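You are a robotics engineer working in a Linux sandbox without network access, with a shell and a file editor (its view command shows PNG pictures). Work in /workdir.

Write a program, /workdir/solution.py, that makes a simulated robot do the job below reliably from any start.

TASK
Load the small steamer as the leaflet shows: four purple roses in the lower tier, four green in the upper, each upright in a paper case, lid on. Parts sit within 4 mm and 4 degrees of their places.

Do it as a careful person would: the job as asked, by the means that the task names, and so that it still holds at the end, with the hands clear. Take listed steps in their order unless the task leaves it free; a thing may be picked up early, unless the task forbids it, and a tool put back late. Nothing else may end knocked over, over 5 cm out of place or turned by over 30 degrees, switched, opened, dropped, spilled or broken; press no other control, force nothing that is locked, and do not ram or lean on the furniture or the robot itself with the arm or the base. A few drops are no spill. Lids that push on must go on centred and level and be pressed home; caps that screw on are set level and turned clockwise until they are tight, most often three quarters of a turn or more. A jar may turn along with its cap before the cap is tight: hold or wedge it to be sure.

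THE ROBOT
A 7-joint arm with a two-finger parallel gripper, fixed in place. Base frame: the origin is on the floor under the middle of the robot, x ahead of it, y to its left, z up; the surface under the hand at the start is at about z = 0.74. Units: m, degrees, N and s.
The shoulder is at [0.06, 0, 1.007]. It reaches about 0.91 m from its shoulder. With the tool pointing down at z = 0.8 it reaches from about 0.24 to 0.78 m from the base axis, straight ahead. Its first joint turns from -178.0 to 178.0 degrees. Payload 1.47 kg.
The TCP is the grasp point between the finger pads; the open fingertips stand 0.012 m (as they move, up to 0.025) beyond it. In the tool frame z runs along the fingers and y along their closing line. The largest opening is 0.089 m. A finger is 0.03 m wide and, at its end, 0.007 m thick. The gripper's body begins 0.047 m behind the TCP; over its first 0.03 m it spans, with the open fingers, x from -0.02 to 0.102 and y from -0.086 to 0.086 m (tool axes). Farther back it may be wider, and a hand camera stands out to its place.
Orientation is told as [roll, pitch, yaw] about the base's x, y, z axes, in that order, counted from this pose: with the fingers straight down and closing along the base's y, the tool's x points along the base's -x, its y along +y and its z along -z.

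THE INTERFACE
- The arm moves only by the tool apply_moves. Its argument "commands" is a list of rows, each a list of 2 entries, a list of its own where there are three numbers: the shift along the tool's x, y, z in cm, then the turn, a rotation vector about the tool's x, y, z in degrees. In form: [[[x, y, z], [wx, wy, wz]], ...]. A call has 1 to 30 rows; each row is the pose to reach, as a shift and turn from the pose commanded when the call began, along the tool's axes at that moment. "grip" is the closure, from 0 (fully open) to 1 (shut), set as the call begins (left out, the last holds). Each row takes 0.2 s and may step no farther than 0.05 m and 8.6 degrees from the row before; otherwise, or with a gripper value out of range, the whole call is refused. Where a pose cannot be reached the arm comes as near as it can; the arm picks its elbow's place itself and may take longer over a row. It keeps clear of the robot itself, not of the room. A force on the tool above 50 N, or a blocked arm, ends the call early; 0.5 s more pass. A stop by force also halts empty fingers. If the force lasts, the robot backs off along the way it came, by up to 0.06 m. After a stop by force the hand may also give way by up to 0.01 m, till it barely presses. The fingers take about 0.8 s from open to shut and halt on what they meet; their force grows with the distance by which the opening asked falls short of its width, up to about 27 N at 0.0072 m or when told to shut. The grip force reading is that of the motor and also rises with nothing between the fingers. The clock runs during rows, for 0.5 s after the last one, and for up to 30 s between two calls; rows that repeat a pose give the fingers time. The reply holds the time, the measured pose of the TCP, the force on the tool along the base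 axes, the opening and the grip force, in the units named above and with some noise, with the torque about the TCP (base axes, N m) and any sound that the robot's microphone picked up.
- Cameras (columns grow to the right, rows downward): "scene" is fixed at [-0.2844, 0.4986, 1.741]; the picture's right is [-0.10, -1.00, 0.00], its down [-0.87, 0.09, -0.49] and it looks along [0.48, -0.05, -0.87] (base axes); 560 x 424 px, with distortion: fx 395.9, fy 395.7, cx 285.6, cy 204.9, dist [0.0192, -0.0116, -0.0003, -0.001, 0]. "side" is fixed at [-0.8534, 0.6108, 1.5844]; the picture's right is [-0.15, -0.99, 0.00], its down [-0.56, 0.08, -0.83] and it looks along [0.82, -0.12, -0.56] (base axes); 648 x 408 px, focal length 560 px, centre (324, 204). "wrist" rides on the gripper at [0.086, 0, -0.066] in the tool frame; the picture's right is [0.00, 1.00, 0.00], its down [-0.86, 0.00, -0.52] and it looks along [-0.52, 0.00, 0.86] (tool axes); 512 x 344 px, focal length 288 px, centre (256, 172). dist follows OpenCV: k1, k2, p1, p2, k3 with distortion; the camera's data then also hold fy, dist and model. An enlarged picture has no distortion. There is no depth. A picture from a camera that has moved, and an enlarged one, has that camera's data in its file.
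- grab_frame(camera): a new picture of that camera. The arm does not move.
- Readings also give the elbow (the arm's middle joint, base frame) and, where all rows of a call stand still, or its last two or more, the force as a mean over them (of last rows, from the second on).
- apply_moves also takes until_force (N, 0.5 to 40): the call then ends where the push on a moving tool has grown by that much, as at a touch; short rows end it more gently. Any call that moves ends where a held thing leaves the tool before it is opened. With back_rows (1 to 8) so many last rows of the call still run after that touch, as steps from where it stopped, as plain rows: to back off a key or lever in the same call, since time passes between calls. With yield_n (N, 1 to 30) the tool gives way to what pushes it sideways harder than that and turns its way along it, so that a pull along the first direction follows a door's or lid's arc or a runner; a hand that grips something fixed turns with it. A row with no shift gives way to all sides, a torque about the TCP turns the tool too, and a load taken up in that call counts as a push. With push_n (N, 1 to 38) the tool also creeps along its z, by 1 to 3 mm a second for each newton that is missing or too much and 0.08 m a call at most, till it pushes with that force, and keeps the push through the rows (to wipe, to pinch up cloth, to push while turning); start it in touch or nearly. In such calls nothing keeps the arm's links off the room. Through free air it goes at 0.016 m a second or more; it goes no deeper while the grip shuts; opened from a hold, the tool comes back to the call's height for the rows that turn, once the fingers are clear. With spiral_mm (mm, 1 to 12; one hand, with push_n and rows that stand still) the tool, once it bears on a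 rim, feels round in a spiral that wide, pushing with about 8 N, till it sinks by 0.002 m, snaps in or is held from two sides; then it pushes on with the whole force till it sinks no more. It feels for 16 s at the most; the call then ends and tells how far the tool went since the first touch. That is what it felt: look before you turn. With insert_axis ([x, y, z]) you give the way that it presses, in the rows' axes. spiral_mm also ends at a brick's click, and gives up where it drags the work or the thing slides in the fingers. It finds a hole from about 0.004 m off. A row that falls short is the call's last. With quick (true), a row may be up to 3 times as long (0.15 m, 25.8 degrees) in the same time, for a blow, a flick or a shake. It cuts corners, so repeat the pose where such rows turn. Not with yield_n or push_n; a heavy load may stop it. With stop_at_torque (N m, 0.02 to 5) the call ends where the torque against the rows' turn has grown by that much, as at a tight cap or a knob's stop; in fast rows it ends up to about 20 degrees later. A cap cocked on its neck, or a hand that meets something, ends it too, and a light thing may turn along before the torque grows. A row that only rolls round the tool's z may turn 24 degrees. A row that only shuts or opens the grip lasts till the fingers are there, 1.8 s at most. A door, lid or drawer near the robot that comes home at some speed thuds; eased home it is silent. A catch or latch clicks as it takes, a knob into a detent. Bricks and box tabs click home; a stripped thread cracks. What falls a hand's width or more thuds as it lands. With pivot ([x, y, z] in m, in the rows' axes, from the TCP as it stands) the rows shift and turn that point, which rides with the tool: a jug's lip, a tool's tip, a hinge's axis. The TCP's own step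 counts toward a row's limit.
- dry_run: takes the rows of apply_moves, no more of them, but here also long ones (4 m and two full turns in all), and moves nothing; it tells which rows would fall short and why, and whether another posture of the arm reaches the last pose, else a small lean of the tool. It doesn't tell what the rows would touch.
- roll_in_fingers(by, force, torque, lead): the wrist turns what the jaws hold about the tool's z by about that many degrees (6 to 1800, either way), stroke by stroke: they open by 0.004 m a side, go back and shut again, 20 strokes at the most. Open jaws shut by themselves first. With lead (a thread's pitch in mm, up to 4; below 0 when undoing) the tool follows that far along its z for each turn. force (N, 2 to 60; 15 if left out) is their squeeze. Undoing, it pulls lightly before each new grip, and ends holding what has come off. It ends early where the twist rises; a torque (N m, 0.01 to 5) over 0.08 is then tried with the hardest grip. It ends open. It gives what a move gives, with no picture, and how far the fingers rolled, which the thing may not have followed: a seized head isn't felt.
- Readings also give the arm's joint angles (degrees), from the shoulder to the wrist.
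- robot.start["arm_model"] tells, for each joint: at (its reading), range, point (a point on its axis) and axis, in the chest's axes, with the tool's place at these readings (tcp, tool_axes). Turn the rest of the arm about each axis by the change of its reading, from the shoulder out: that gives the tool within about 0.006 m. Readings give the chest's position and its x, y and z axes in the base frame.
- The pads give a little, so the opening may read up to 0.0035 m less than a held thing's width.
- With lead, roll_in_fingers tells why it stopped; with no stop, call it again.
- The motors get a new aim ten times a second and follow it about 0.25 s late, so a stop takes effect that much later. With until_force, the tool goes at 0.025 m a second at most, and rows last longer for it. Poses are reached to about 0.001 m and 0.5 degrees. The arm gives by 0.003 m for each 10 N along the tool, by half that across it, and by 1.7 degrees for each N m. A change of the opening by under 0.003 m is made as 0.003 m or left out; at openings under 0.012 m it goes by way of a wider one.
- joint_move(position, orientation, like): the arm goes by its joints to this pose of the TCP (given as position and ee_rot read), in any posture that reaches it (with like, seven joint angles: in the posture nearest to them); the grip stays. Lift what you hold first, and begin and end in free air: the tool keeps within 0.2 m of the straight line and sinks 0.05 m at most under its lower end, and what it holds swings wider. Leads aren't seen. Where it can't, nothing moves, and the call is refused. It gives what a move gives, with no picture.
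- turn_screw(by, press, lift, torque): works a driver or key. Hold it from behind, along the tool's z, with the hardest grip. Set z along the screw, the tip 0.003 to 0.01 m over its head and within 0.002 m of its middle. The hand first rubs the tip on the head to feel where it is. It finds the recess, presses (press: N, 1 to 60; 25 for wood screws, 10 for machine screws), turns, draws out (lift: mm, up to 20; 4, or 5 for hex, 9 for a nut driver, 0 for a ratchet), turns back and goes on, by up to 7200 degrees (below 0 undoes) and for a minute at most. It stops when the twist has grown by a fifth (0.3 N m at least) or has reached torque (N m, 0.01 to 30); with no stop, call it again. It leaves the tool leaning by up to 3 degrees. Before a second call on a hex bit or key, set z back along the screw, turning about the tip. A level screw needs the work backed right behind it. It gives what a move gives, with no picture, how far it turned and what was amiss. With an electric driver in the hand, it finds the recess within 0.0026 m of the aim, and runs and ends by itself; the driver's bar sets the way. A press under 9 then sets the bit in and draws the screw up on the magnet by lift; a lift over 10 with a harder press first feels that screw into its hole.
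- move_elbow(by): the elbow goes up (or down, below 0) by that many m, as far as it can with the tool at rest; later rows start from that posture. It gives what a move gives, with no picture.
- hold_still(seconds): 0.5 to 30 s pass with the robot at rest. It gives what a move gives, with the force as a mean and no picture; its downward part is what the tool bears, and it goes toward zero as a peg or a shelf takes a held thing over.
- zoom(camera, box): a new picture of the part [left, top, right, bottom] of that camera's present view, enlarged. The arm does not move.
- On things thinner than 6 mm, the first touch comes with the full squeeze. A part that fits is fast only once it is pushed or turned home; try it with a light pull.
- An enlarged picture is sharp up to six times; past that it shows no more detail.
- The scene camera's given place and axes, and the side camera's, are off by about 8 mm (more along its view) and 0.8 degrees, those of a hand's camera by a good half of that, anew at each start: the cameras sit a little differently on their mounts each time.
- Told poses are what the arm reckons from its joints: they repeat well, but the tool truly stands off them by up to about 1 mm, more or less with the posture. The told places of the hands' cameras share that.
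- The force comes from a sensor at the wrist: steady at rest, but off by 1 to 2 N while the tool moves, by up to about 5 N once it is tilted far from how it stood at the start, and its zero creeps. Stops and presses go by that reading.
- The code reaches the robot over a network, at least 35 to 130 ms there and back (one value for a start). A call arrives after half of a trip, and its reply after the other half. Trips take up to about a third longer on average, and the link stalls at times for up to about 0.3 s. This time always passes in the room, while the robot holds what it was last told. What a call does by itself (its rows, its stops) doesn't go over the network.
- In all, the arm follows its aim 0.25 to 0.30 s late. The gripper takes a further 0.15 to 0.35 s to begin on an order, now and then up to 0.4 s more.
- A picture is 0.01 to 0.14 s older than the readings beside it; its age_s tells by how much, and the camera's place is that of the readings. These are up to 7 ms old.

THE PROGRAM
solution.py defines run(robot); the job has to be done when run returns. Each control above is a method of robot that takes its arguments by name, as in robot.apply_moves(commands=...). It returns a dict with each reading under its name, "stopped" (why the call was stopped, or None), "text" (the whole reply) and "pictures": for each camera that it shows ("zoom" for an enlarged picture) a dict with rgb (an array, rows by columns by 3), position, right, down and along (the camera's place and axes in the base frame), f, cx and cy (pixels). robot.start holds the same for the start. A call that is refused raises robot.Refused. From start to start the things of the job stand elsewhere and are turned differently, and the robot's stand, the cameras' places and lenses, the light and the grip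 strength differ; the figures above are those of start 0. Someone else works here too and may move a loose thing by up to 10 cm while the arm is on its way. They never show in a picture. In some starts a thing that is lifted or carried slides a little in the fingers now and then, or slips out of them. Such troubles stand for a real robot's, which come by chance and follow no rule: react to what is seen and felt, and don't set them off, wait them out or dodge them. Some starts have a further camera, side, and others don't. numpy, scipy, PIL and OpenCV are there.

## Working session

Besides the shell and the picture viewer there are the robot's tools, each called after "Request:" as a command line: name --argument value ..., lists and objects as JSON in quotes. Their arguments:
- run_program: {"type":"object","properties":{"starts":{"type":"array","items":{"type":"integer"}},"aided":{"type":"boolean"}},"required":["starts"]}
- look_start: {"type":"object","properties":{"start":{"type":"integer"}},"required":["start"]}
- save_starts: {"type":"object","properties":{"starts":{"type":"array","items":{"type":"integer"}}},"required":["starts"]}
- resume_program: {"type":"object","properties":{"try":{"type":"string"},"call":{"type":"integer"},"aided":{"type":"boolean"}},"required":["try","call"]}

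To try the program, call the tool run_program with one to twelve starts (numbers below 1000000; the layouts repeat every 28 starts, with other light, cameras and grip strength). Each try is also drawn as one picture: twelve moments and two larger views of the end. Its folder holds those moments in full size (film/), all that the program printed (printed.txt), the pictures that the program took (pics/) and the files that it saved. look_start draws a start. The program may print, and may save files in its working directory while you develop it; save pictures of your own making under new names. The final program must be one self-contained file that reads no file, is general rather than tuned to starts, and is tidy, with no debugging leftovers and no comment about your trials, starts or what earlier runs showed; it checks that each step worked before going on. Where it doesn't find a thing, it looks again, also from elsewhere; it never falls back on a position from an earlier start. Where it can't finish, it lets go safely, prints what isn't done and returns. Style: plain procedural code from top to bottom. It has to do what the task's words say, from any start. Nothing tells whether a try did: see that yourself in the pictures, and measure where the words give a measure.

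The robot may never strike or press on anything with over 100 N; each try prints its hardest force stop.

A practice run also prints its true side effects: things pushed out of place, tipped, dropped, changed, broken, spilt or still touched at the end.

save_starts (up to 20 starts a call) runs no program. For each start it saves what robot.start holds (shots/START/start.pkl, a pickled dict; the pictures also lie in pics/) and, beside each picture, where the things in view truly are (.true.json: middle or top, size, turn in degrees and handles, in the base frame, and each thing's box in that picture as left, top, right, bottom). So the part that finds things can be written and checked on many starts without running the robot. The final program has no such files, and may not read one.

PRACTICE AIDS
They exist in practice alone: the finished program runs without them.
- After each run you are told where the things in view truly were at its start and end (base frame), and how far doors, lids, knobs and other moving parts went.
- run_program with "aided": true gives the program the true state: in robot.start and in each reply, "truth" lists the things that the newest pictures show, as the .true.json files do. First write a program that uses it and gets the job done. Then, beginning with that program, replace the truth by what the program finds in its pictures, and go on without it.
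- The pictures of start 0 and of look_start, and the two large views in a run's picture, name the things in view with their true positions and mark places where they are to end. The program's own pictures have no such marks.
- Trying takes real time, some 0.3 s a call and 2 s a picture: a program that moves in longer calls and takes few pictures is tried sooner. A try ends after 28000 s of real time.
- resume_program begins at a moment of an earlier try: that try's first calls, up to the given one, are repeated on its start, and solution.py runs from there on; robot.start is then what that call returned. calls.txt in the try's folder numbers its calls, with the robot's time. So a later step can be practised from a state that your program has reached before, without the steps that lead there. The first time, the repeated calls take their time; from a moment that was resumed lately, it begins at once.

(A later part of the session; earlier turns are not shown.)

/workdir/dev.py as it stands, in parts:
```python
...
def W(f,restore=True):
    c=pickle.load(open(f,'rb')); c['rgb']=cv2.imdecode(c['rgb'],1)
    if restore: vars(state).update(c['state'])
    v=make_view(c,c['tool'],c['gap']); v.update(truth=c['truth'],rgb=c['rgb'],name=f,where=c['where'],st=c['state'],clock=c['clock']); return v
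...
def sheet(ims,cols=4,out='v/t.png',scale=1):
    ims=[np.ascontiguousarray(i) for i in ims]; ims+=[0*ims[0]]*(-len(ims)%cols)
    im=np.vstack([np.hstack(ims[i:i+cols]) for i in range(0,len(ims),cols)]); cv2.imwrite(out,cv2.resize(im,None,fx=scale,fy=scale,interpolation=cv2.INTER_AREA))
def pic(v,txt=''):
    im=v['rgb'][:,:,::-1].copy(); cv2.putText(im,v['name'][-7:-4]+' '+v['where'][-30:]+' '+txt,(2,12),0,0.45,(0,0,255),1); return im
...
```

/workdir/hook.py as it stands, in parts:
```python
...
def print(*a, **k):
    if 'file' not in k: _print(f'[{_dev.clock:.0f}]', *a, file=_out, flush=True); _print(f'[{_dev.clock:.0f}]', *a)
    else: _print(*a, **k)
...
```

Request:
run_program --starts '[0,1,2,3,4,5]' --aided true

```text
start 0: the program ran to its end; ended at 678 s after 339 calls; force stops 0; side effects: none; picture: runs/047_start0/film.png
truly, at the start (base frame, m): small steamer pan middle [0.443, 0.487, 0.77], turned -47.0 degrees; small steamer tier middle [0.266, 0.668, 0.776], turned -46.0 degrees; paper case middle [0.237, 0.494, 0.748], turned -39.0 degrees; purple dough rose middle [0.51, 0.216, 0.758], turned -8.0 degrees; paper case middle [0.17, 0.541, 0.748], turned -28.0 degrees; purple dough rose middle [0.714, 0.087, 0.758], turned 23.0 degrees; paper case middle [0.08, 0.644, 0.748], turned -166.0 degrees; purple dough rose middle [0.667, -0.064, 0.758], turned -56.0 degrees; paper case middle [-0.014, 0.777, 0.748], turned 145.0 degrees; purple dough rose middle [0.552, 0.125, 0.758], turned 76.0 degrees; small steamer tier middle [0.665, 0.267, 0.776], turned -41.0 degrees; paper case middle [0.138, 0.458, 0.748], turned -56.0 degrees; green dough rose middle [0.414, 0.225, 0.758], turned 73.0 degrees; paper case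 middle [0.107, 0.797, 0.748], turned -64.0 degrees; green dough rose middle [0.449, 0.112, 0.758], turned 57.0 degrees; paper case middle [0.032, 0.52, 0.748], turned -29.0 degrees
truly, at the end (base frame, m): small steamer pan middle [0.443, 0.487, 0.77], turned -47.0 degrees; small steamer tier middle [0.266, 0.668, 0.776], turned -46.0 degrees; paper case middle [0.237, 0.494, 0.748], turned -39.0 degrees; purple dough rose middle [0.498, 0.486, 0.825], turned -81.0 degrees; paper case middle [0.441, 0.431, 0.812], turned -142.0 degrees; purple dough rose middle [0.566, 0.434, 0.758], turned 81.0 degrees; paper case middle [0.499, 0.485, 0.812], turned 123.0 degrees; purple dough rose middle [0.443, 0.543, 0.825], turned 38.0 degrees; paper case middle [0.416, 0.665, 0.748], turned 84.0 degrees; purple dough rose middle [0.502, 0.112, 0.76], turned -77.0 degrees; small steamer tier middle [0.442, 0.487, 0.825], turned -46.0 degrees; paper case middle [0.138, 0.458, 0.748], turned -56.0 degrees; green dough rose middle [0.414, 0.225, 0.758], turned 73.0 degrees; paper case middle [0.443, 0.543, 0.812], turned -78.0 degrees; green dough rose middle [0.437, 0.115, 0.758], turned 44.0 degrees; paper case middle [0.032, 0.52, 0.748], turned -29.0 degrees
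[158] MISCHIEF drop case [130. -38.] 0
[159] Setback: the paper case was let fall
[374] MISCHIEF drop purple [-127.6  -49.8] 0
[376] Setback: the purple rose was let fall
[473] MISCHIEF drop purple [-120.8   -9. ] 22
[474] Setback: the purple rose was let fall
[481] stand_up purple 180 [-299.   -4.    0.]
[518] Setback: the arm does not get to its goal
[523] Setback: the arm does not get to its goal
[528] Setback: the arm does not get to its goal
[532] Setback: the arm does not get to its goal
[537] Setback: the arm does not get to its goal
[541] Setback: the arm does not get to its goal
[545] Setback: the arm does not get to its goal
[581] Setback: the purple rose has moved
[668] move_to_table purple None [-123.  -54.    0.]
[674] push_into_open purple None [-123.  -54.    0.]
[674] Setback: the purple rose lies where the hand has no room
[678] Not done: the purple roses, the upper tier, the green roses, the lid
[678] end; real 2071 views 70

start 1: the program crashed; ended at 717 s after 364 calls; force stops 0; side effects: mini rose purple is still touched; picture: runs/047_start1/film.png
truly, at the start (base frame, m): small steamer pan middle [0.671, -0.03, 0.77], turned -84.0 degrees; small steamer tier middle [0.661, 0.239, 0.776], turned -89.0 degrees; paper case middle [0.5, 0.118, 0.748], turned -88.0 degrees; purple dough rose middle [0.603, -0.207, 0.758], turned 121.0 degrees; paper case middle [0.513, 0.2, 0.748], turned -79.0 degrees; purple dough rose middle [0.714, -0.202, 0.758], turned 116.0 degrees; paper case middle [0.487, 0.295, 0.748], turned -79.0 degrees; purple dough rose middle [0.552, -0.397, 0.758], turned -66.0 degrees; paper case middle [0.496, 0.526, 0.748], turned -140.0 degrees; purple dough rose middle [0.491, -0.186, 0.758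], turned -10.0 degrees; small steamer tier middle [0.737, -0.447, 0.776], turned 85.0 degrees; paper case middle [0.39, 0.147, 0.748], turned -102.0 degrees; green dough rose middle [0.453, -0.275, 0.758], turned -142.0 degrees; paper case middle [0.683, 0.416, 0.748], turned -46.0 degrees; green dough rose middle [0.368, -0.224, 0.758], turned -134.0 degrees; paper case middle [0.398, 0.24, 0.748], turned -66.0 degrees
truly, at the end (base frame, m): small steamer pan middle [0.671, -0.03, 0.77], turned -84.0 degrees; small steamer tier middle [0.661, 0.239, 0.776], turned -89.0 degrees; paper case middle [0.5, 0.118, 0.748], turned -88.0 degrees; purple dough rose middle [0.707, 0.012, 0.825], turned 154.0 degrees; paper case middle [0.628, 0.006, 0.812], turned 102.0 degrees; purple dough rose middle [0.715, -0.065, 0.825], turned 27.0 degrees; paper case middle [0.609, 0.092, 0.748], turned -66.0 degrees; purple dough rose middle [0.695, -0.14, 0.867], turned 0.0 degrees; paper case middle [0.707, 0.013, 0.812], turned -111.0 degrees; purple dough rose middle [0.603, -0.081, 1.075], turned -152.0 degrees; small steamer tier middle [0.672, -0.029, 0.825], turned 95.0 degrees; paper case middle [0.39, 0.147, 0.748], turned -102.0 degrees; green dough rose middle [0.453, -0.275, 0.758], turned -142.0 degrees; paper case middle [0.714, -0.066, 0.812], turned -169.0 degrees; green dough rose middle [0.368, -0.224, 0.758], turned -134.0 degrees; paper case middle [0.398, 0.24, 0.748], turned -66.0 degrees
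[261] MISCHIEF drop case [111.   47.8] 41
[262] Setback: the paper case was let fall
[460] MISCHIEF drop purple [-111.2   -5.7] 25
[461] Setback: the purple rose was let fall
[468] stand_up purple 90 [-135.  186.    0.]
[493] Setback: the purple rose has slid in the fingers
[568] MISCHIEF drop purple [-102.   121.8] -31
[569] Setback: the purple rose was let fall
[612] Setback: the arm does not get to its goal
[618] Setback: the arm does not get to its goal
[623] Setback: the arm does not get to its goal
[628] Setback: the arm does not get to its goal
[632] Setback: the arm does not get to its goal
[694] Setback: the arm does not get to its goal
[699] Setback: the arm does not get to its goal
[704] Setback: the arm does not get to its goal
[708] Setback: the arm does not get to its goal
[713] Setback: the arm does not get to its goal
[717] end; real 2013 views 74
Traceback (most recent call last):
  File "solution.py", line 1660, in run
    _run2(robot)
    ~~~~~^^^^^^^
  File "solution.py", line 1613, in run
    try: _run(robot)
         ~~~~^^^^^^^
  File "solution.py", line 1561, in run
    persist(take_posture)
    ~~~~~~~^^^^^^^^^^^^^^
  File "solution.py", line 1543, in persist
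    recover()
    ~~~~~~~^^
  File "solution.py", line 1531, in recover
    take_posture()
    ~~~~~~~~~~~~^^
  File "solution.py", line 820, in take_posture
    note(state.robot.joint_move(position=polar(angle, 0.48, 1.08).tolist(),
         ~~~~~~~~~~~~~~~~~~~~~~^^^^^^^^^^^^^^^^^^^^^^^^^^^^^^^^^^^^^^^^^^^^
Refused: it found no way there; nothing moved

start 2: the program ran to its end; ended at 1570 s after 896 calls; force stops 0; side effects: none; picture: runs/047_start2/film.png
truly, at the start (base frame, m): small steamer pan middle [0.595, 0.458, 0.77], turned -45.0 degrees; small steamer tier middle [0.392, 0.614, 0.776], turned -43.0 degrees; paper case middle [0.332, 0.437, 0.748], turned -41.0 degrees; purple dough rose middle [0.677, 0.028, 0.758], turned 148.0 degrees; paper case middle [0.292, 0.512, 0.748], turned -37.0 degrees; purple dough rose middle [0.634, 0.184, 0.758], turned -53.0 degrees; paper case middle [0.219, 0.585, 0.748], turned -11.0 degrees; purple dough rose middle [0.872, 0.121, 0.758], turned 55.0 degrees; paper case middle [0.031, 0.66, 0.748], turned 21.0 degrees; purple dough rose middle [0.837, 0.055, 0.758], turned 44.0 degrees; small steamer tier middle [0.752, 0.25, 0.776], turned -45.0 degrees; paper case middle [0.248, 0.414, 0.748], turned -144.0 degrees; green dough rose middle [0.565, 0.224, 0.758], turned -80.0 degrees; paper case middle [0.242, 0.742, 0.748], turned 130.0 degrees; green dough rose middle [0.501, 0.132, 0.758], turned 127.0 degrees; paper case middle [0.146, 0.495, 0.748], turned -7.0 degrees
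truly, at the end (base frame, m): small steamer pan middle [0.595, 0.458, 0.77], turned -45.0 degrees; small steamer tier middle [0.392, 0.615, 0.776], turned -43.0 degrees; paper case middle [0.332, 0.437, 0.748], turned -41.0 degrees; purple dough rose middle [0.388, 0.608, 0.775], turned 152.0 degrees; paper case middle [0.539, 0.458, 0.812], turned 68.0 degrees; purple dough rose middle [0.594, 0.401, 0.825], turned 7.0 degrees; paper case middle [0.594, 0.402, 0.812], turned -163.0 degrees; purple dough rose middle [0.595, 0.513, 0.825], turned 150.0 degrees; paper case middle [0.594, 0.514, 0.812], turned 20.0 degrees; purple dough rose middle [0.65, 0.457, 0.825], turned 36.0 degrees; small steamer tier middle [0.595, 0.458, 0.825], turned -45.0 degrees; paper case middle [0.248, 0.414, 0.748], turned -144.0 degrees; green dough rose middle [0.565, 0.224, 0.758], turned -80.0 degrees; paper case middle [0.558, 0.613, 0.748], turned -96.0 degrees; green dough rose middle [0.501, 0.132, 0.758], turned 127.0 degrees; paper case middle [0.146, 0.495, 0.748], turned -7.0 degrees
[136] MISCHIEF drop case [122.7 -49.9] 0
[137] Setback: the paper case was let fall
[143] stand_up case 180 [135. -83.   0.]
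[146] push_into_open case 180 [136. -84.   0.]
[146] Setback: the paper case lies where the hand has no room
[438] MISCHIEF drop purple [-114.2   65.3] 26
[439] Setback: the purple rose was let fall
[446] stand_up purple 90 [-224.   54.    0.]
[640] Setback: no purple rose is to be seen
[757] Setback: no purple rose is to be seen
[870] Setback: no purple rose is to be seen
[982] Setback: no purple rose is to be seen
[1099] Setback: no purple rose is to be seen
[1217] Setback: no purple rose is to be seen
[1334] Setback: no purple rose is to be seen
[1451] Setback: no purple rose is to be seen
[1567] Setback: no purple rose is to be seen
[1570] Not done: the purple roses, the upper tier, the green roses, the lid
[1570] end; real 3228 views 367

start 3: the program ran to its end; ended at 2218 s after 1247 calls; force stops 0; side effects: none; picture: runs/047_start3/film.png
truly, at the start (base frame, m): small steamer pan middle [0.733, 0.076, 0.77], turned -95.0 degrees; small steamer tier middle [0.728, 0.337, 0.776], turned -97.0 degrees; paper case middle [0.575, 0.231, 0.748], turned -22.0 degrees; purple dough rose middle [0.43, -0.108, 0.758], turned -103.0 degrees; paper case middle [0.453, 0.577, 0.748], turned 17.0 degrees; purple dough rose middle [0.565, -0.115, 0.758], turned -10.0 degrees; paper case middle [0.62, 0.647, 0.748], turned 85.0 degrees; purple dough rose middle [0.49, -0.453, 0.758], turned -96.0 degrees; paper case middle [0.579, 0.366, 0.748], turned 111.0 degrees; purple dough rose middle [0.443, -0.233, 0.758], turned 64.0 degrees; small steamer tier middle [0.715, -0.24, 0.776], turned -89.0 degrees; paper case middle [0.485, 0.209, 0.748], turned 85.0 degrees; green dough rose middle [0.546, -0.231, 0.758], turned -73.0 degrees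; paper case middle [0.449, 0.302, 0.748], turned 57.0 degrees; green dough rose middle [0.515, -0.314, 0.758], turned 47.0 degrees; paper case middle [0.453, 0.395, 0.748], turned -70.0 degrees
truly, at the end (base frame, m): small steamer pan middle [0.733, 0.076, 0.77], turned -95.0 degrees; small steamer tier middle [0.733, 0.075, 0.886], turned -94.0 degrees; paper case middle [0.69, 0.04, 0.812], turned -139.0 degrees; purple dough rose middle [0.69, 0.038, 0.825], turned -25.0 degrees; paper case middle [0.797, 0.184, 0.748], turned 99.0 degrees; purple dough rose middle [0.769, 0.033, 0.825], turned -92.0 degrees; paper case middle [0.777, 0.112, 0.812], turned 99.0 degrees; purple dough rose middle [0.776, 0.112, 0.825], turned -12.0 degrees; paper case middle [0.697, 0.118, 0.812], turned -127.0 degrees; purple dough rose middle [0.697, 0.118, 0.825], turned -65.0 degrees; small steamer tier middle [0.734, 0.075, 0.825], turned -94.0 degrees; paper case middle [0.77, 0.034, 0.873], turned -47.0 degrees; green dough rose middle [0.546, -0.231, 0.758], turned -73.0 degrees; paper case middle [0.696, 0.118, 0.873], turned -178.0 degrees; green dough rose middle [0.515, -0.314, 0.758], turned 47.0 degrees; paper case middle [0.776, 0.112, 0.873], turned -125.0 degrees
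[203] MISCHIEF drop case [110.  -15.5] 23
[205] Setback: the paper case was let fall
[528] MISCHIEF drop purple [-104.1   77. ] 28
[529] Setback: the purple rose was let fall
[747] MISCHIEF drop case [129.3 126.1] -38
[748] Setback: the paper case was let fall
[964] Setback: no paper case is to be seen
[1082] Setback: no paper case is to be seen
[1204] Setback: no paper case is to be seen
[1331] Setback: no paper case is to be seen
[1457] Setback: no paper case is to be seen
[1589] Setback: no paper case is to be seen
[1725] Setback: no paper case is to be seen
[1842] Setback: no paper case is to be seen
[1973] Setback: no paper case is to be seen
[2098] Setback: no paper case is to be seen
[2215] Setback: no paper case is to be seen
[2218] Not done: the green roses, the lid
[2218] end; real 4351 views 500

start 4: the program ran to its end; ended at 554 s after 272 calls; force stops 0; side effects: none; picture: runs/047_start4/film.png
truly, at the start (base frame, m): small steamer pan middle [0.525, 0.513, 0.77], turned -44.0 degrees; small steamer tier middle [0.327, 0.674, 0.776], turned -45.0 degrees; paper case middle [0.461, 0.182, 0.748], turned -156.0 degrees; purple dough rose middle [0.605, 0.264, 0.758], turned 19.0 degrees; paper case middle [0.021, 0.697, 0.748], turned -52.0 degrees; purple dough rose middle [0.638, 0.082, 0.758], turned -124.0 degrees; paper case middle [0.13, 0.745, 0.748], turned 77.0 degrees; purple dough rose middle [0.664, 0.156, 0.758], turned -150.0 degrees; paper case middle [0.155, 0.592, 0.748], turned 40.0 degrees; purple dough rose middle [0.741, 0.119, 0.758], turned -80.0 degrees; small steamer tier middle [0.864, 0.249, 0.776], turned 138.0 degrees; paper case middle [0.26, 0.415, 0.748], turned -87.0 degrees; green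 dough rose middle [0.721, 0.401, 0.758], turned -162.0 degrees; paper case middle [0.322, 0.489, 0.748], turned -41.0 degrees; green dough rose middle [0.524, 0.123, 0.758], turned 91.0 degrees; paper case middle [-0.032, 0.626, 0.748], turned -47.0 degrees
truly, at the end (base frame, m): small steamer pan middle [0.525, 0.513, 0.77], turned -44.0 degrees; small steamer tier middle [0.327, 0.674, 0.776], turned -45.0 degrees; paper case middle [0.461, 0.182, 0.748], turned -156.0 degrees; purple dough rose middle [0.605, 0.264, 0.758], turned 19.0 degrees; paper case middle [0.524, 0.569, 0.812], turned -48.0 degrees; purple dough rose middle [0.638, 0.082, 0.758], turned -124.0 degrees; paper case middle [0.476, 0.675, 0.748], turned -157.0 degrees; purple dough rose middle [0.692, 0.254, 0.76], turned -99.0 degrees; paper case middle [0.469, 0.512, 0.812], turned 131.0 degrees; purple dough rose middle [0.524, 0.568, 0.825], turned -4.0 degrees; small steamer tier middle [0.525, 0.513, 0.825], turned 135.0 degrees; paper case middle [0.26, 0.415, 0.748], turned -87.0 degrees; green dough rose middle [0.721, 0.401, 0.758], turned -162.0 degrees; paper case middle [0.322, 0.489, 0.748], turned -41.0 degrees; green dough rose middle [0.524, 0.123, 0.758], turned 91.0 degrees; paper case middle [0.58, 0.513, 0.812], turned -119.0 degrees
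[204] MISCHIEF drop case [101.9 -33.4] 30
[205] Setback: the paper case was let fall
[212] stand_up case 180 [148. -82.   0.]
[215] Setback: the paper case has moved
[220] stand_up case 180 [149. -81.   0.]
[223] Setback: the paper case has moved
[227] stand_up case 180 [148. -81.   0.]
[230] Setback: the paper case has moved
[235] stand_up case 180 [148. -82.   0.]
[238] Setback: the paper case has moved
[243] stand_up case 180 [148. -81.   0.]
[246] Setback: the paper case has moved
[250] stand_up case 180 [148. -81.   0.]
[253] Setback: the paper case has moved
[258] stand_up case 180 [148. -82.   0.]
[261] Setback: the paper case has moved
[266] stand_up case 180 [148. -81.   0.]
[269] Setback: the paper case has moved
[273] stand_up case 180 [148. -82.   0.]
[276] Setback: the paper case has moved
[281] stand_up case 180 [149. -82.   0.]
[284] Setback: the paper case has moved
[544] MISCHIEF drop purple [-117.3  -12.4] 33
[545] Setback: the purple rose was let fall
[554] Not done: the purple roses, the upper tier, the green roses, the lid
[554] end; real 1771 views 84

start 5: the program ran to its end; ended at 2177 s after 1021 calls; force stops 0; side effects: none; picture: runs/047_start5/film.png
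truly, at the start (base frame, m): small steamer pan middle [0.551, 0.385, 0.77], turned -46.0 degrees; small steamer tier middle [0.353, 0.563, 0.776], turned -41.0 degrees; paper case middle [0.323, 0.322, 0.748], turned 52.0 degrees; purple dough rose middle [0.63, 0.131, 0.758], turned -38.0 degrees; paper case middle [0.267, 0.439, 0.748], turned 6.0 degrees; purple dough rose middle [0.658, -0.016, 0.758], turned -36.0 degrees; paper case middle [0.047, 0.463, 0.748], turned -131.0 degrees; purple dough rose middle [0.751, -0.181, 0.758], turned -80.0 degrees; paper case middle [0.168, 0.481, 0.748], turned -33.0 degrees; purple dough rose middle [0.531, 0.154, 0.758], turned 72.0 degrees; small steamer tier middle [0.81, 0.109, 0.776], turned -129.0 degrees; paper case middle [0.235, 0.266, 0.748], turned 35.0 degrees; green dough rose middle [0.343, 0.092, 0.758], turned -47.0 degrees; paper case middle [0.168, 0.321, 0.748], turned -30.0 degrees; green dough rose middle [0.495, 0.086, 0.758], turned 158.0 degrees; paper case middle [0.115, 0.406, 0.748], turned -19.0 degrees
truly, at the end (base frame, m): small steamer pan middle [0.551, 0.385, 0.77], turned -46.0 degrees; small steamer tier middle [0.55, 0.385, 0.886], turned -46.0 degrees; paper case middle [0.494, 0.386, 0.812], turned -102.0 degrees; purple dough rose middle [0.548, 0.329, 0.825], turned -140.0 degrees; paper case middle [0.552, 0.441, 0.812], turned 90.0 degrees; purple dough rose middle [0.552, 0.441, 0.825], turned 49.0 degrees; paper case middle [0.549, 0.33, 0.812], turned 117.0 degrees; purple dough rose middle [0.606, 0.385, 0.825], turned -142.0 degrees; paper case middle [0.607, 0.384, 0.812], turned 180.0 degrees; purple dough rose middle [0.493, 0.385, 0.825], turned 87.0 degrees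; small steamer tier middle [0.55, 0.386, 0.825], turned -46.0 degrees; paper case middle [0.549, 0.329, 0.873], turned -30.0 degrees; green dough rose middle [0.55, 0.328, 0.886], turned -122.0 degrees; paper case middle [0.55, 0.44, 0.873], turned -90.0 degrees; green dough rose middle [0.551, 0.44, 0.886], turned -57.0 degrees; paper case middle [0.606, 0.383, 0.873], turned -24.0 degrees
[221] MISCHIEF drop case [102.3 -23.9] -23
[222] Setback: the paper case was let fall
[445] MISCHIEF drop purple [-123.6  -26.5] 22
[446] Setback: the purple rose was let fall
[479] MISCHIEF drop purple [-95.8 -56.4] 0
[480] Setback: the purple rose was let fall
[634] Setback: the purple rose is not in the hand
[642] stand_up purple 180 [-126.  238.    0.]
[704] stand_up purple 112 [337. 210.   0.]
[1025] move_to_table case None [146. -20.   0.]
[1172] move_to_table green None [-40. -41. 129.]
[1175] push_into_open green None [-40. -41. 129.]
[1175] Setback: the green rose lies where the hand has no room
[1214] MISCHIEF drop green [-103.9   36.6] 22
[1215] Setback: the green rose was let fall
[1391] stand_up green 112 [-496.  256.    0.]
[1530] stand_up green 112 [-498.  256.    0.]
[1555] Setback: the green rose is not in the hand
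[1568] stand_up green 112 [-499.  254.    0.]
[1708] stand_up green 90 [-505.  262.    0.]
[1733] Setback: the green rose is not in the hand
[1747] stand_up green 90 [-507.  262.    0.]
[1888] stand_up green 90 [-508.  264.    0.]
[1914] Setback: the green rose is not in the hand
[1927] stand_up green 90 [-510.  263.    0.]
[1955] Setback: the green rose is not in the hand
[1969] stand_up green 90 [-511.  262.    0.]
[2039] stand_up green 90 [348. 235.   0.]
[2097] Setback: the arm does not get to its goal
[2103] Setback: the arm does not get to its goal
[2108] Setback: the arm does not get to its goal
[2112] Setback: the arm does not get to its goal
[2117] Setback: the arm does not get to its goal
[2121] Setback: the arm does not get to its goal
[2126] Setback: the arm does not get to its goal
[2130] Setback: the arm does not get to its goal
[2135] Setback: the arm does not get to its goal
[2139] Setback: the arm does not get to its goal
[2143] Setback: the arm does not get to its goal
[2177] Not done: the green roses, the lid
[2177] end; real 4029 views 261
```

```bash
cd /workdir; ./L 047_start0 480 530 | cut -c1-220; grep -E '^\[(50[0-9]|51[0-9])\]' runs/047_start0/log.txt | grep -o 'q \[.*' | head -8
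```

```text
[481] fill/inspect/inspect/look_at/travel/move 9 p [52. -0.] [599. 928.] err [-0.2 -0.2 -0.5] 0.2 gap 0.0888 0.1 F [0.4, -0.6, -0.7] 
[481] VIEW 54 fill/inspect/inspect/look_at
[481] stand_up purple 180 [-299. -4. 0.]
[484] fill/do_next_chore/bring/g/stand_up/look_closely/look_at/travel/move 13 p [25. 0.] [633. 903.] err [ 0.5 -0.2 0.6] 0.2 gap 0.0888 0.0 F [0.2, -0.6, -0.8] 
[484] VIEW 55 fill/do_next_chore/bring/g/stand_up/look_closely/look_at
[490] fill/do_next_chore/bring/g/stand_up/travel/move 14 p [24. 55.] [646. 906.] err [-0.3 1. 0.2] 0.2 gap 0.0537 0.1 F [0.6, -1.2, 0.2] 
[495] fill/do_next_chore/bring/g/stand_up/travel/move 7 p [24. 55.] [646. 821.] err [ 0.1 0.1 -0.1] 0.2 gap 0.0537 0.1 F [0.5, -1.2, 0.4] 
[497] fill/do_next_chore/bring/g/stand_up/grasp/lower/move 6 p [24. 55.] [645. 779.] err [-0.2 -0.2 0.2] 0.3 gap 0.0537 0.1 F [0.4, -1.2, 0.3] 
[499] fill/do_next_chore/bring/g/stand_up/grasp/lower/move 3 p [24. 55.] [645. 776.] err [-0.3 -0.3 -0.5] 0.5 gap 0.0537 0.1 F [0.5, -1.2, 0.3] 
[501] fill/do_next_chore/bring/g/stand_up/grasp/close_on/set_gap 1 p [24. 55.] [645. 776.] err [ 0.1 -0.1 0.2] 0.0 gap 0.04 0.1 F [0.7, -1.2, 0.4] stopped in row 1: the held thing left the tool 
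[504] fill/do_next_chore/bring/g/stand_up/move 7 p [24. 55.] [646. 806.] err [ 0.5 -0.1 0.4] 0.1 gap 0.0405 0.2 F [0.3, -1.2, -0.2] 
[504] VIEW 56 fill/do_next_chore/bring/g/stand_up/check_hold
[507] fill/do_next_chore/bring/g/stand_up/travel/rise/move 12 p [24. 55.] [646. 923.] err [-0.3 0.4 -0.1] 0.1 gap 0.04 0.9 F [0.5, -1.1, 0.0] 
[512] fill/do_next_chore/bring/g/stand_up/travel/move 18 p [ 20. -26.] [578. 922.] err [ 0. -0.5 -0.5] 0.1 gap 0.04 1.0 F [0.6, -0.7, -2.0] 
[515] fill/do_next_chore/bring/g/stand_up/travel/move 18 p [ 16. -98.] [514. 922.] err [ 2.9 3.1 -0.7] 8.4 gap 0.04 0.3 F [0.4, 0.7, -0.1] 
[516] fill/do_next_chore/bring/g/stand_up/travel/move 4 p [ 16. -100.] [511. 922.] err [ 0.4 1.2 -0.7] 7.1 gap 0.04 0.6 F [0.5, 0.5, -0.1] 
[517] fill/do_next_chore/bring/g/stand_up/travel/move 3 p [ 16. -100.] [509. 922.] err [-1.3 0.4 -1. ] 7.1 gap 0.04 0.8 F [0.4, 0.6, 0.0] 
[518] fill/do_next_chore/bring/g/stand_up/travel/move 3 p [ 16. -100.] [509. 921.] err [-1.5 -0.1 -1.4] 6.6 gap 0.04 0.9 F [0.6, 0.6, 0.2] 
[518] Setback: the arm does not get to its goal
[519] retake_posture/move 15 p [ 16. -100.] [508. 941.] err [ -1. -1.2 -156. ] 0.5 gap 0.04 0.4 F [0.4, 0.5, 0.0] 
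[520] retake_posture/move 14 p [ 16. -100.] [506. 950.] err [ -2.7 -1.8 -146.1] 0.6 gap 0.04 0.7 F [0.6, 0.7, -0.2] 
[522] retake_posture/move 14 p [ 16. -100.] [505. 958.] err [ -3.8 -2.8 -138.1] 0.6 gap 0.04 0.5 F [0.4, 0.6, -0.3] 
[523] retake_posture/move 13 p [ 15. -100.] [504. 968.] err [ -4. -3.5 -128.9] 1.1 gap 0.04 0.6 F [0.5, 0.6, 0.0] 
[523] Setback: the arm does not get to its goal
[524] retake_posture/move 13 p [ 15. -99.] [503. 976.] err [ -1.3 -0.5 -121.4] 0.4 gap 0.04 0.5 F [0.4, 0.5, -0.3] 
[525] retake_posture/move 13 p [ 15. -99.] [501. 984.] err [ -2.4 -1.5 -113.6] 0.4 gap 0.04 1.2 F [0.5, 0.4, -0.2] 
[526] retake_posture/move 12 p [ 15. -99.] [500. 992.] err [ -3.4 -2.6 -105.5] 0.6 gap 0.04 1.1 F [0.7, 0.6, -0.1] 
[528] retake_posture/move 12 p [ 15. -99.] [499. 999.] err [ -4.4 -3.8 -97.8] 1.1 gap 0.04 0.6 F [0.3, 0.5, -0.2] 
[528] Setback: the arm does not get to its goal
[529] retake_posture/move 11 p [ 15. -99.] [ 497. 1008.] err [ -1.4 -0.9 -89. ] 0.1 gap 0.04 0.9 F [0.4, 0.6, -0.2] 
[530] retake_posture/move 11 p [ 15. -98.] [ 496. 1016.] err [ -2.9 -1.9 -80.9] 0.7 gap 0.04 0.5 F [0.5, 0.6, -0.3] 
q [ -16   49   37  101   48   28 -115] stopped in row 1: the held thing left the tool; the commanded pose is now the measured one 
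q [ -17   45   37  102   48   30 -112]  
q [ -18   32   37  102   46   39 -100]  
q [  82   35  -62  106  176  -15 -134]  
q [ 44  74 -46  34 176 -95 -76]  
q [ 44  73 -46  34 176 -95 -75]  
q [ 45  72 -46  37 176 -94 -75]  
q [ 45  72 -46  36 176 -95 -74]  
```

```bash
cd /workdir && cat runs/04[1-4]_*/printed.txt | sed 's/^\[[0-9]*\] //' | grep Setback | sort | uniq -c | sort -rn; Q(){ awk -v a=$2 -v b=$3 '{t=$1; gsub(/[\[\]]/,"",t); if (t+0>=a && t+0<=b) print}' runs/$1/log.txt | sed 's/fill\/do_next_chore\///; s/err.*gap/ /; s/F \[[^]]*\]//; s/  */ /g' | cut -c1-150; }; Q 047_start1 585 640; echo; Q 047_start1 660 717 | awk 'NR<16 || NR%4==0'; echo;  Q 047_start5 2060 2105
```

```text
     16 Setback: the paper case is not in the hand
     10 Setback: there is no way to take the paper case
      9 Setback: the purple rose lies where the hand has no room
      7 Setback: the paper case has moved
      7 Setback: the green rose is not in the hand
      5 Setback: the purple rose is not in the hand
      3 Setback: the tier has moved
      3 Setback: the purple rose has slid in the fingers
      3 Setback: the green rose has moved
      2 Setback: the tier is not in the hand
      2 Setback: the pictures of the tier do not agree
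      2 Setback: the green rose has slid in the fingers
      1 Setback: the purple rose has moved
      1 Setback: the lid is not in the hand
      1 Setback: the lid does not sit right
[588] bring/take_round/travel/move 8 p [-16. 79.] [520. 817.] 0.054 0.0 q [ -22 27 -11 114 58 62 -134] 
[588] VIEW 68 bring/take_round
[589] bring/take_round/grasp/settle/move 3 p [-15. 79.] [521. 817.] 0.054 0.0 q [ -22 27 -10 114 58 62 -134] 
[591] bring/take_round/grasp/lower/move 6 p [-15. 79.] [521. 775.] 0.054 0.0 q [ -22 32 -9 113 61 59 -138] 
[592] bring/take_round/grasp/lower/move 3 p [-15. 79.] [521. 772.] 0.054 0.0 q [ -22 33 -9 113 61 59 -139] 
[594] bring/take_round/grasp/close_on/set_gap 1 p [-15. 79.] [521. 773.] 0.0395 1.4 q [ -22 33 -9 113 62 59 -139] 
[597] bring/take_round/move 7 p [-15. 78.] [521. 802.] 0.0392 1.5 q [ -22 29 -10 114 60 60 -136] 
[597] VIEW 69 bring/take_round
[599] bring/set_round/set_round/travel/rise/move 12 p [-15. 78.] [521. 866.] 0.0392 1.2 q [ -22 21 -11 114 55 64 -129] stopped in row 6: the held thin
[599] VIEW 70 bring/set_round/set_round/travel/rise/move/check_hold
[602] bring/set_round/set_round/travel/rise/move 9 p [-15. 78.] [521. 919.] 0.0392 1.5 q [ -22 16 -11 112 52 68 -123] 
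[606] bring/set_round/set_round/travel/move 21 p [-11. -21.] [554. 918.] 0.0392 1.4 q [ 37 21 -36 113 135 -19 -102] 
[609] bring/set_round/set_round/travel/move 21 p [ -8. -80.] [572. 919.] 0.0392 1.4 q [ 14 69 -22 30 157 -85 -84] 
[610] bring/set_round/set_round/travel/move 9 p [ -8. -80.] [572. 919.] 0.0392 1.0 q [ 13 72 -21 26 156 -87 -84] 
[611] bring/set_round/set_round/travel/move 9 p [ -8. -80.] [571. 919.] 0.0392 1.5 q [ 13 72 -21 25 156 -88 -84] 
[612] bring/set_round/set_round/travel/move 9 p [ -8. -81.] [570. 918.] 0.0392 1.1 q [ 13 72 -21 25 156 -88 -84] 
[612] Setback: the arm does not get to its goal
[614] recover/take_posture/move 15 p [ -8. -81.] [567. 952.] 0.0392 1.2 q [ 12 70 -17 23 152 -91 -86] 
[616] recover/take_posture/move 13 p [ -8. -80.] [566. 973.] 0.0392 1.7 q [ 11 65 -8 27 143 -91 -84] 
[617] recover/take_posture/move 12 p [ -8. -80.] [565. 982.] 0.0392 1.1 q [ 10 65 -3 26 139 -93 -84] 
[618] recover/take_posture/move 12 p [ -8. -80.] [564. 990.] 0.0392 1.3 q [ 9 66 0 23 137 -94 -86] 
[618] Setback: the arm does not get to its goal
[620] recover/take_posture/move 12 p [ -8. -80.] [562. 999.] 0.0392 1.0 q [ 9 63 3 26 134 -94 -84] 
[621] recover/take_posture/move 11 p [ -8. -79.] [ 562. 1008.] 0.0392 1.6 q [ 8 62 5 27 131 -94 -84] 
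[622] recover/take_posture/move 11 p [ -8. -79.] [ 561. 1016.] 0.0392 1.0 q [ 9 63 5 24 131 -96 -86] 
[623] recover/take_posture/move 10 p [ -8. -79.] [ 560. 1022.] 0.0392 1.0 q [ 9 62 5 24 131 -96 -86] 
[623] Setback: the arm does not get to its goal
[624] recover/take_posture/move 10 p [ -8. -79.] [ 558. 1030.] 0.0392 1.2 q [ 9 60 6 26 130 -96 -86] 
[625] recover/take_posture/move 9 p [ -8. -79.] [ 557. 1038.] 0.0392 1.1 q [ 9 59 6 26 130 -96 -87] 
[626] recover/take_posture/move 9 p [ -8. -79.] [ 556. 1043.] 0.0392 1.1 q [ 9 59 5 27 131 -96 -87] 
[628] recover/take_posture/move 9 p [ -8. -78.] [ 555. 1049.] 0.0392 1.3 q [ 9 58 3 26 133 -96 -88] 
[628] Setback: the arm does not get to its goal
[629] recover/take_posture/move 8 p [ -8. -78.] [ 553. 1058.] 0.0392 1.2 q [ 10 57 3 27 132 -96 -88] 
[630] recover/take_posture/move 7 p [ -8. -78.] [ 552. 1068.] 0.0392 1.2 q [ 11 57 -2 25 137 -95 -90] 
[631] recover/take_posture/move 7 p [ -8. -78.] [ 551. 1070.] 0.0392 1.3 q [ 11 55 -3 28 137 -95 -90] 
[632] recover/take_posture/move 6 p [ -8. -78.] [ 550. 1073.] 0.0392 1.0 q [ 11 55 -3 28 137 -95 -90] 
[632] Setback: the arm does not get to its goal
[633] recover/take_posture/move 6 p [ -8. -78.] [ 549. 1079.] 0.0392 1.3 q [ 11 55 -3 26 137 -96 -91] 
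[634] recover/take_posture/move 5 p [ -8. -78.] [ 548. 1083.] 0.0392 1.2 q [ 11 55 -2 26 136 -96 -91] 
[635] recover/take_posture/move 5 p [ -8. -78.] [ 547. 1085.] 0.0392 1.0 q [ 11 54 -2 26 136 -96 -91] 
[636] recover/take_posture/move 5 p [ -8. -77.] [ 547. 1089.] 0.0392 1.0 q [ 11 54 -4 26 138 -96 -92] 

[662] fill/inspect/inspect/look_at/travel/move 16 p [-3. -0.] [593. 928.] 0.0885 0.1 q [ 25 14 -29 116 13 30 -9] 
[662] VIEW 71 fill/inspect/inspect/look_at
[667] bring/take_round/travel/move 12 p [-15. 61.] [519. 905.] 0.0543 0.0 q [ -8 10 -22 124 63 54 -118] 
[671] bring/take_round/travel/move 8 p [-15. 61.] [518. 818.] 0.0543 0.0 q [ -11 21 -19 124 74 51 -131] 
[671] VIEW 72 bring/take_round
[674] bring/take_round/grasp/lower/move 6 p [-15. 61.] [518. 776.] 0.0543 0.1 q [ -12 27 -17 123 79 50 -137] 
[675] bring/take_round/grasp/lower/move 3 p [-15. 61.] [518. 772.] 0.0543 0.2 q [ -12 28 -17 123 80 50 -138] 
[676] bring/take_round/grasp/close_on/set_gap 1 p [-15. 61.] [518. 772.] 0.04 1.8 q [ -12 28 -17 123 80 50 -138] 
[680] bring/take_round/move 7 p [-15. 61.] [518. 802.] 0.0395 0.1 q [ -12 24 -18 124 76 51 -134] 
[680] VIEW 73 bring/take_round
[683] bring/set_round/set_round/travel/rise/move 12 p [-15. 61.] [518. 920.] 0.0395 0.9 q [ -10 8 -20 124 61 55 -116] 
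[687] bring/set_round/set_round/travel/move 19 p [-11. -30.] [552. 919.] 0.0395 0.4 q [ 40 26 -39 108 141 -26 -99] 
[690] bring/set_round/set_round/travel/move 19 p [ -8. -81.] [571. 919.] 0.0395 0.7 q [ 13 71 -21 26 156 -87 -84] 
[691] bring/set_round/set_round/travel/move 9 p [ -8. -81.] [570. 919.] 0.0395 0.4 q [ 13 72 -21 25 156 -88 -84] 
[692] bring/set_round/set_round/travel/move 9 p [ -8. -81.] [569. 918.] 0.0395 1.1 q [ 12 72 -20 24 155 -89 -84] 
[694] bring/set_round/set_round/travel/move 9 p [ -8. -82.] [567. 917.] 0.0395 0.9 q [ 12 72 -19 25 155 -89 -83] 
[698] recover/take_posture/move 13 p [ -8. -81.] [564. 973.] 0.0395 1.0 q [ 8 67 9 24 128 -95 -81] 
[701] recover/take_posture/move 11 p [ -8. -81.] [ 560. 1010.] 0.0395 0.7 q [ 8 62 10 27 127 -96 -82] 
[705] recover/take_posture/move 10 p [ -8. -80.] [ 557. 1032.] 0.0395 0.4 q [ 10 61 1 24 134 -96 -86] 
[708] Setback: the arm does not get to its goal
[713] recover/take_posture/move 6 p [ -8. -79.] [ 549. 1076.] 0.0395 0.4 q [ 11 56 -2 26 136 -96 -90] 
[716] recover/take_posture/move 4 p [ -8. -78.] [ 546. 1088.] 0.0395 1.1 q [ 11 54 -4 26 137 -96 -91] 

[2062] bring/g/stand_up/grasp/lower/move 6 p [ 81. -61.] [476. 773.] 0.0539 0.0 q [ 60 30 41 131 -91 66 148] 
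[2063] bring/g/stand_up/grasp/lower/move 3 p [ 81. -61.] [476. 770.] 0.0539 0.1 q [ 60 31 40 130 -91 67 148] 
[2064] bring/g/stand_up/grasp/close_on/set_gap 1 p [ 81. -61.] [476. 770.] 0.04 0.1 q [ 60 31 40 130 -91 67 148] 
[2068] bring/g/stand_up/move 7 p [ 81. -61.] [477. 800.] 0.04 0.1 q [ 58 26 43 131 -87 65 144] 
[2068] VIEW 260 bring/g/stand_up/check_hold
[2072] bring/g/stand_up/travel/rise/move 15 p [ 81. -61.] [478. 978.] 0.04 0.1 q [ 51 -6 48 131 -57 58 113] 
[2077] bring/g/stand_up/travel/move 21 p [39. -0.] [534. 978.] 0.04 0.1 q [ 22 -1 7 127 -121 -9 114] 
[2082] bring/g/stand_up/travel/move 22 p [-3. 61.] [588. 978.] 0.04 0.1 q [ -40 50 35 62 -155 -63 93] 
[2091] bring/g/stand_up/travel/move 15 p [-2. 61.] [589. 784.] 0.04 0.0 q [ -41 68 31 68 -151 -49 73] 
[2094] bring/g/stand_up/move 17 p [-2. 60.] [593. 785.] 0.04 0.0 q [ -2 76 -21 27 -150 -75 108] 
[2095] bring/g/stand_up/move 10 p [-2. 60.] [592. 785.] 0.04 0.0 q [ -1 76 -23 27 -148 -76 108] 
[2096] bring/g/stand_up/move 9 p [-1. 59.] [590. 784.] 0.04 0.1 q [ 0 79 -26 23 -148 -78 111] 
[2097] bring/g/stand_up/move 9 p [-1. 59.] [589. 783.] 0.04 0.0 q [ 1 78 -29 24 -147 -78 111] 
[2097] Setback: the arm does not get to its goal
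[2099] recover/take_posture/move 19 p [-1. 59.] [587. 840.] 0.04 0.0 q [ 8 79 -77 29 -102 -90 103] 
[2101] recover/take_posture/move 18 p [-1. 59.] [585. 867.] 0.04 0.0 q [ 8 79 -84 27 -96 -94 103] 
[2102] recover/take_posture/move 17 p [-1. 59.] [584. 875.] 0.04 0.1 q [ 6 78 -84 25 -96 -95 105] 
[2103] recover/take_posture/move 17 p [-1. 59.] [583. 883.] 0.04 0.0 q [ 7 77 -84 25 -96 -95 105] 
[2103] Setback: the arm does not get to its goal
[2104] recover/take_posture/move 16 p [-1. 59.] [582. 892.] 0.04 0.0 q [ 7 76 -82 26 -98 -96 104] 
```

```bash
cd /workdir && cat > q.sh <<'EOF'
#!/bin/bash
awk -v a=$2 -v b=$3 '{t=$1; gsub(/[\[\]]/,"",t); if (t+0>=a && t+0<=b) print}' runs/$1/log.txt | sed 's/fill\/do_next_chore\///; s/bring\/g\///; s/err.*gap/ /; s/F \[[^]]*\]//; s/; the commanded.*//; s/  */ /g' | cut -c1-150
EOF
chmod +x q.sh; python - <<'EOF'
from dev import *
def at(d,t0,t1,pat=''):
    out=[]
    for l in open(f'runs/{d}/log.txt'):
        if ' VIEW ' in l and t0<=float(l.split()[0][1:-1])<=t1 and pat in l: out.append(W(f'runs/{d}/view{int(l.split()[2]):03d}.pkl'))
    return out
vs=at('047_start4',205,216)+at('047_start3',203,215)[:1]+at('047_start3',748,760)[:1]+at('047_start5',1168,1176)+at('047_start5',1525,1570)+at('047_start0',668,675)[-1:]
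print([(v['name'][9:],v['where'][-25:]) for v in vs]); sheet([pic(v) for v in vs],4,scale=0.9)
EOF
./q.sh 047_start5 1530 1556
```

```text
[('start4/view029.pkl', 'ecover/look_again/look_at'), ('start4/view030.pkl', 'l/inspect/inspect/look_at'), ('start4/view031.pkl', 'd_up/look_closely/look_at'), ('start3/view032.pkl', 'ecover/look_again/look_at'), ('start3/view086.pkl', 'ecover/look_again/look_at'), ('start5/view125.pkl', 'l/inspect/inspect/look_at'), ('start5/view126.pkl', 'able/look_closely/look_at'), ('start5/view189.pkl', 'chore/bring/locate/search'), ('start5/view190.pkl', 'chore/bring/locate/search'), ('start5/view191.pkl', 'd_up/look_closely/look_at'), ('start5/view192.pkl', 'ing/g/stand_up/check_hold'), ('start5/view193.pkl', 'ecover/look_again/look_at'), ('start5/view194.pkl', 'l/inspect/inspect/look_at'), ('start0/view069.pkl', 'able/look_closely/look_at')]
[1530] bring/locate/search/travel/move 8 p [-24. -0.] [ 530. 1050.] 0.0889 0.1 q [ 12 -13 -34 127 -14 34 10] 
[1530] VIEW 190 bring/locate/search
[1530] stand_up green 112 [-498. 256. 0.]
[1533] stand_up/look_closely/look_at/travel/move 10 p [-13. 0.] [651. 964.] 0.0889 0.1 q [ 11 24 -29 95 16 45 -10] 
[1533] VIEW 191 stand_up/look_closely/look_at
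[1539] stand_up/travel/move 24 p [-13. 103.] [670. 966.] 0.0539 0.1 q [ 10 41 -22 67 -16 71 -91] 
[1546] stand_up/travel/move 9 p [-13. 103.] [670. 821.] 0.0539 0.0 q [ 10 49 -21 77 -18 55 -84] 
[1549] stand_up/grasp/lower/move 6 p [-13. 103.] [669. 779.] 0.0539 0.1 q [ 9 53 -20 77 -18 51 -82] 
[1550] stand_up/grasp/lower/move 3 p [-13. 103.] [670. 775.] 0.0539 0.1 q [ 9 54 -20 76 -18 52 -82] 
[1551] stand_up/grasp/close_on/set_gap 1 p [-13. 103.] [670. 775.] 0.04 0.0 q [ 9 54 -20 76 -18 52 -82] 
[1555] stand_up/move 7 p [-13. 103.] [669. 806.] 0.04 0.0 q [ 9 51 -20 76 -18 55 -83] 
[1555] VIEW 192 stand_up/check_hold
[1555] Setback: the green rose is not in the hand
```

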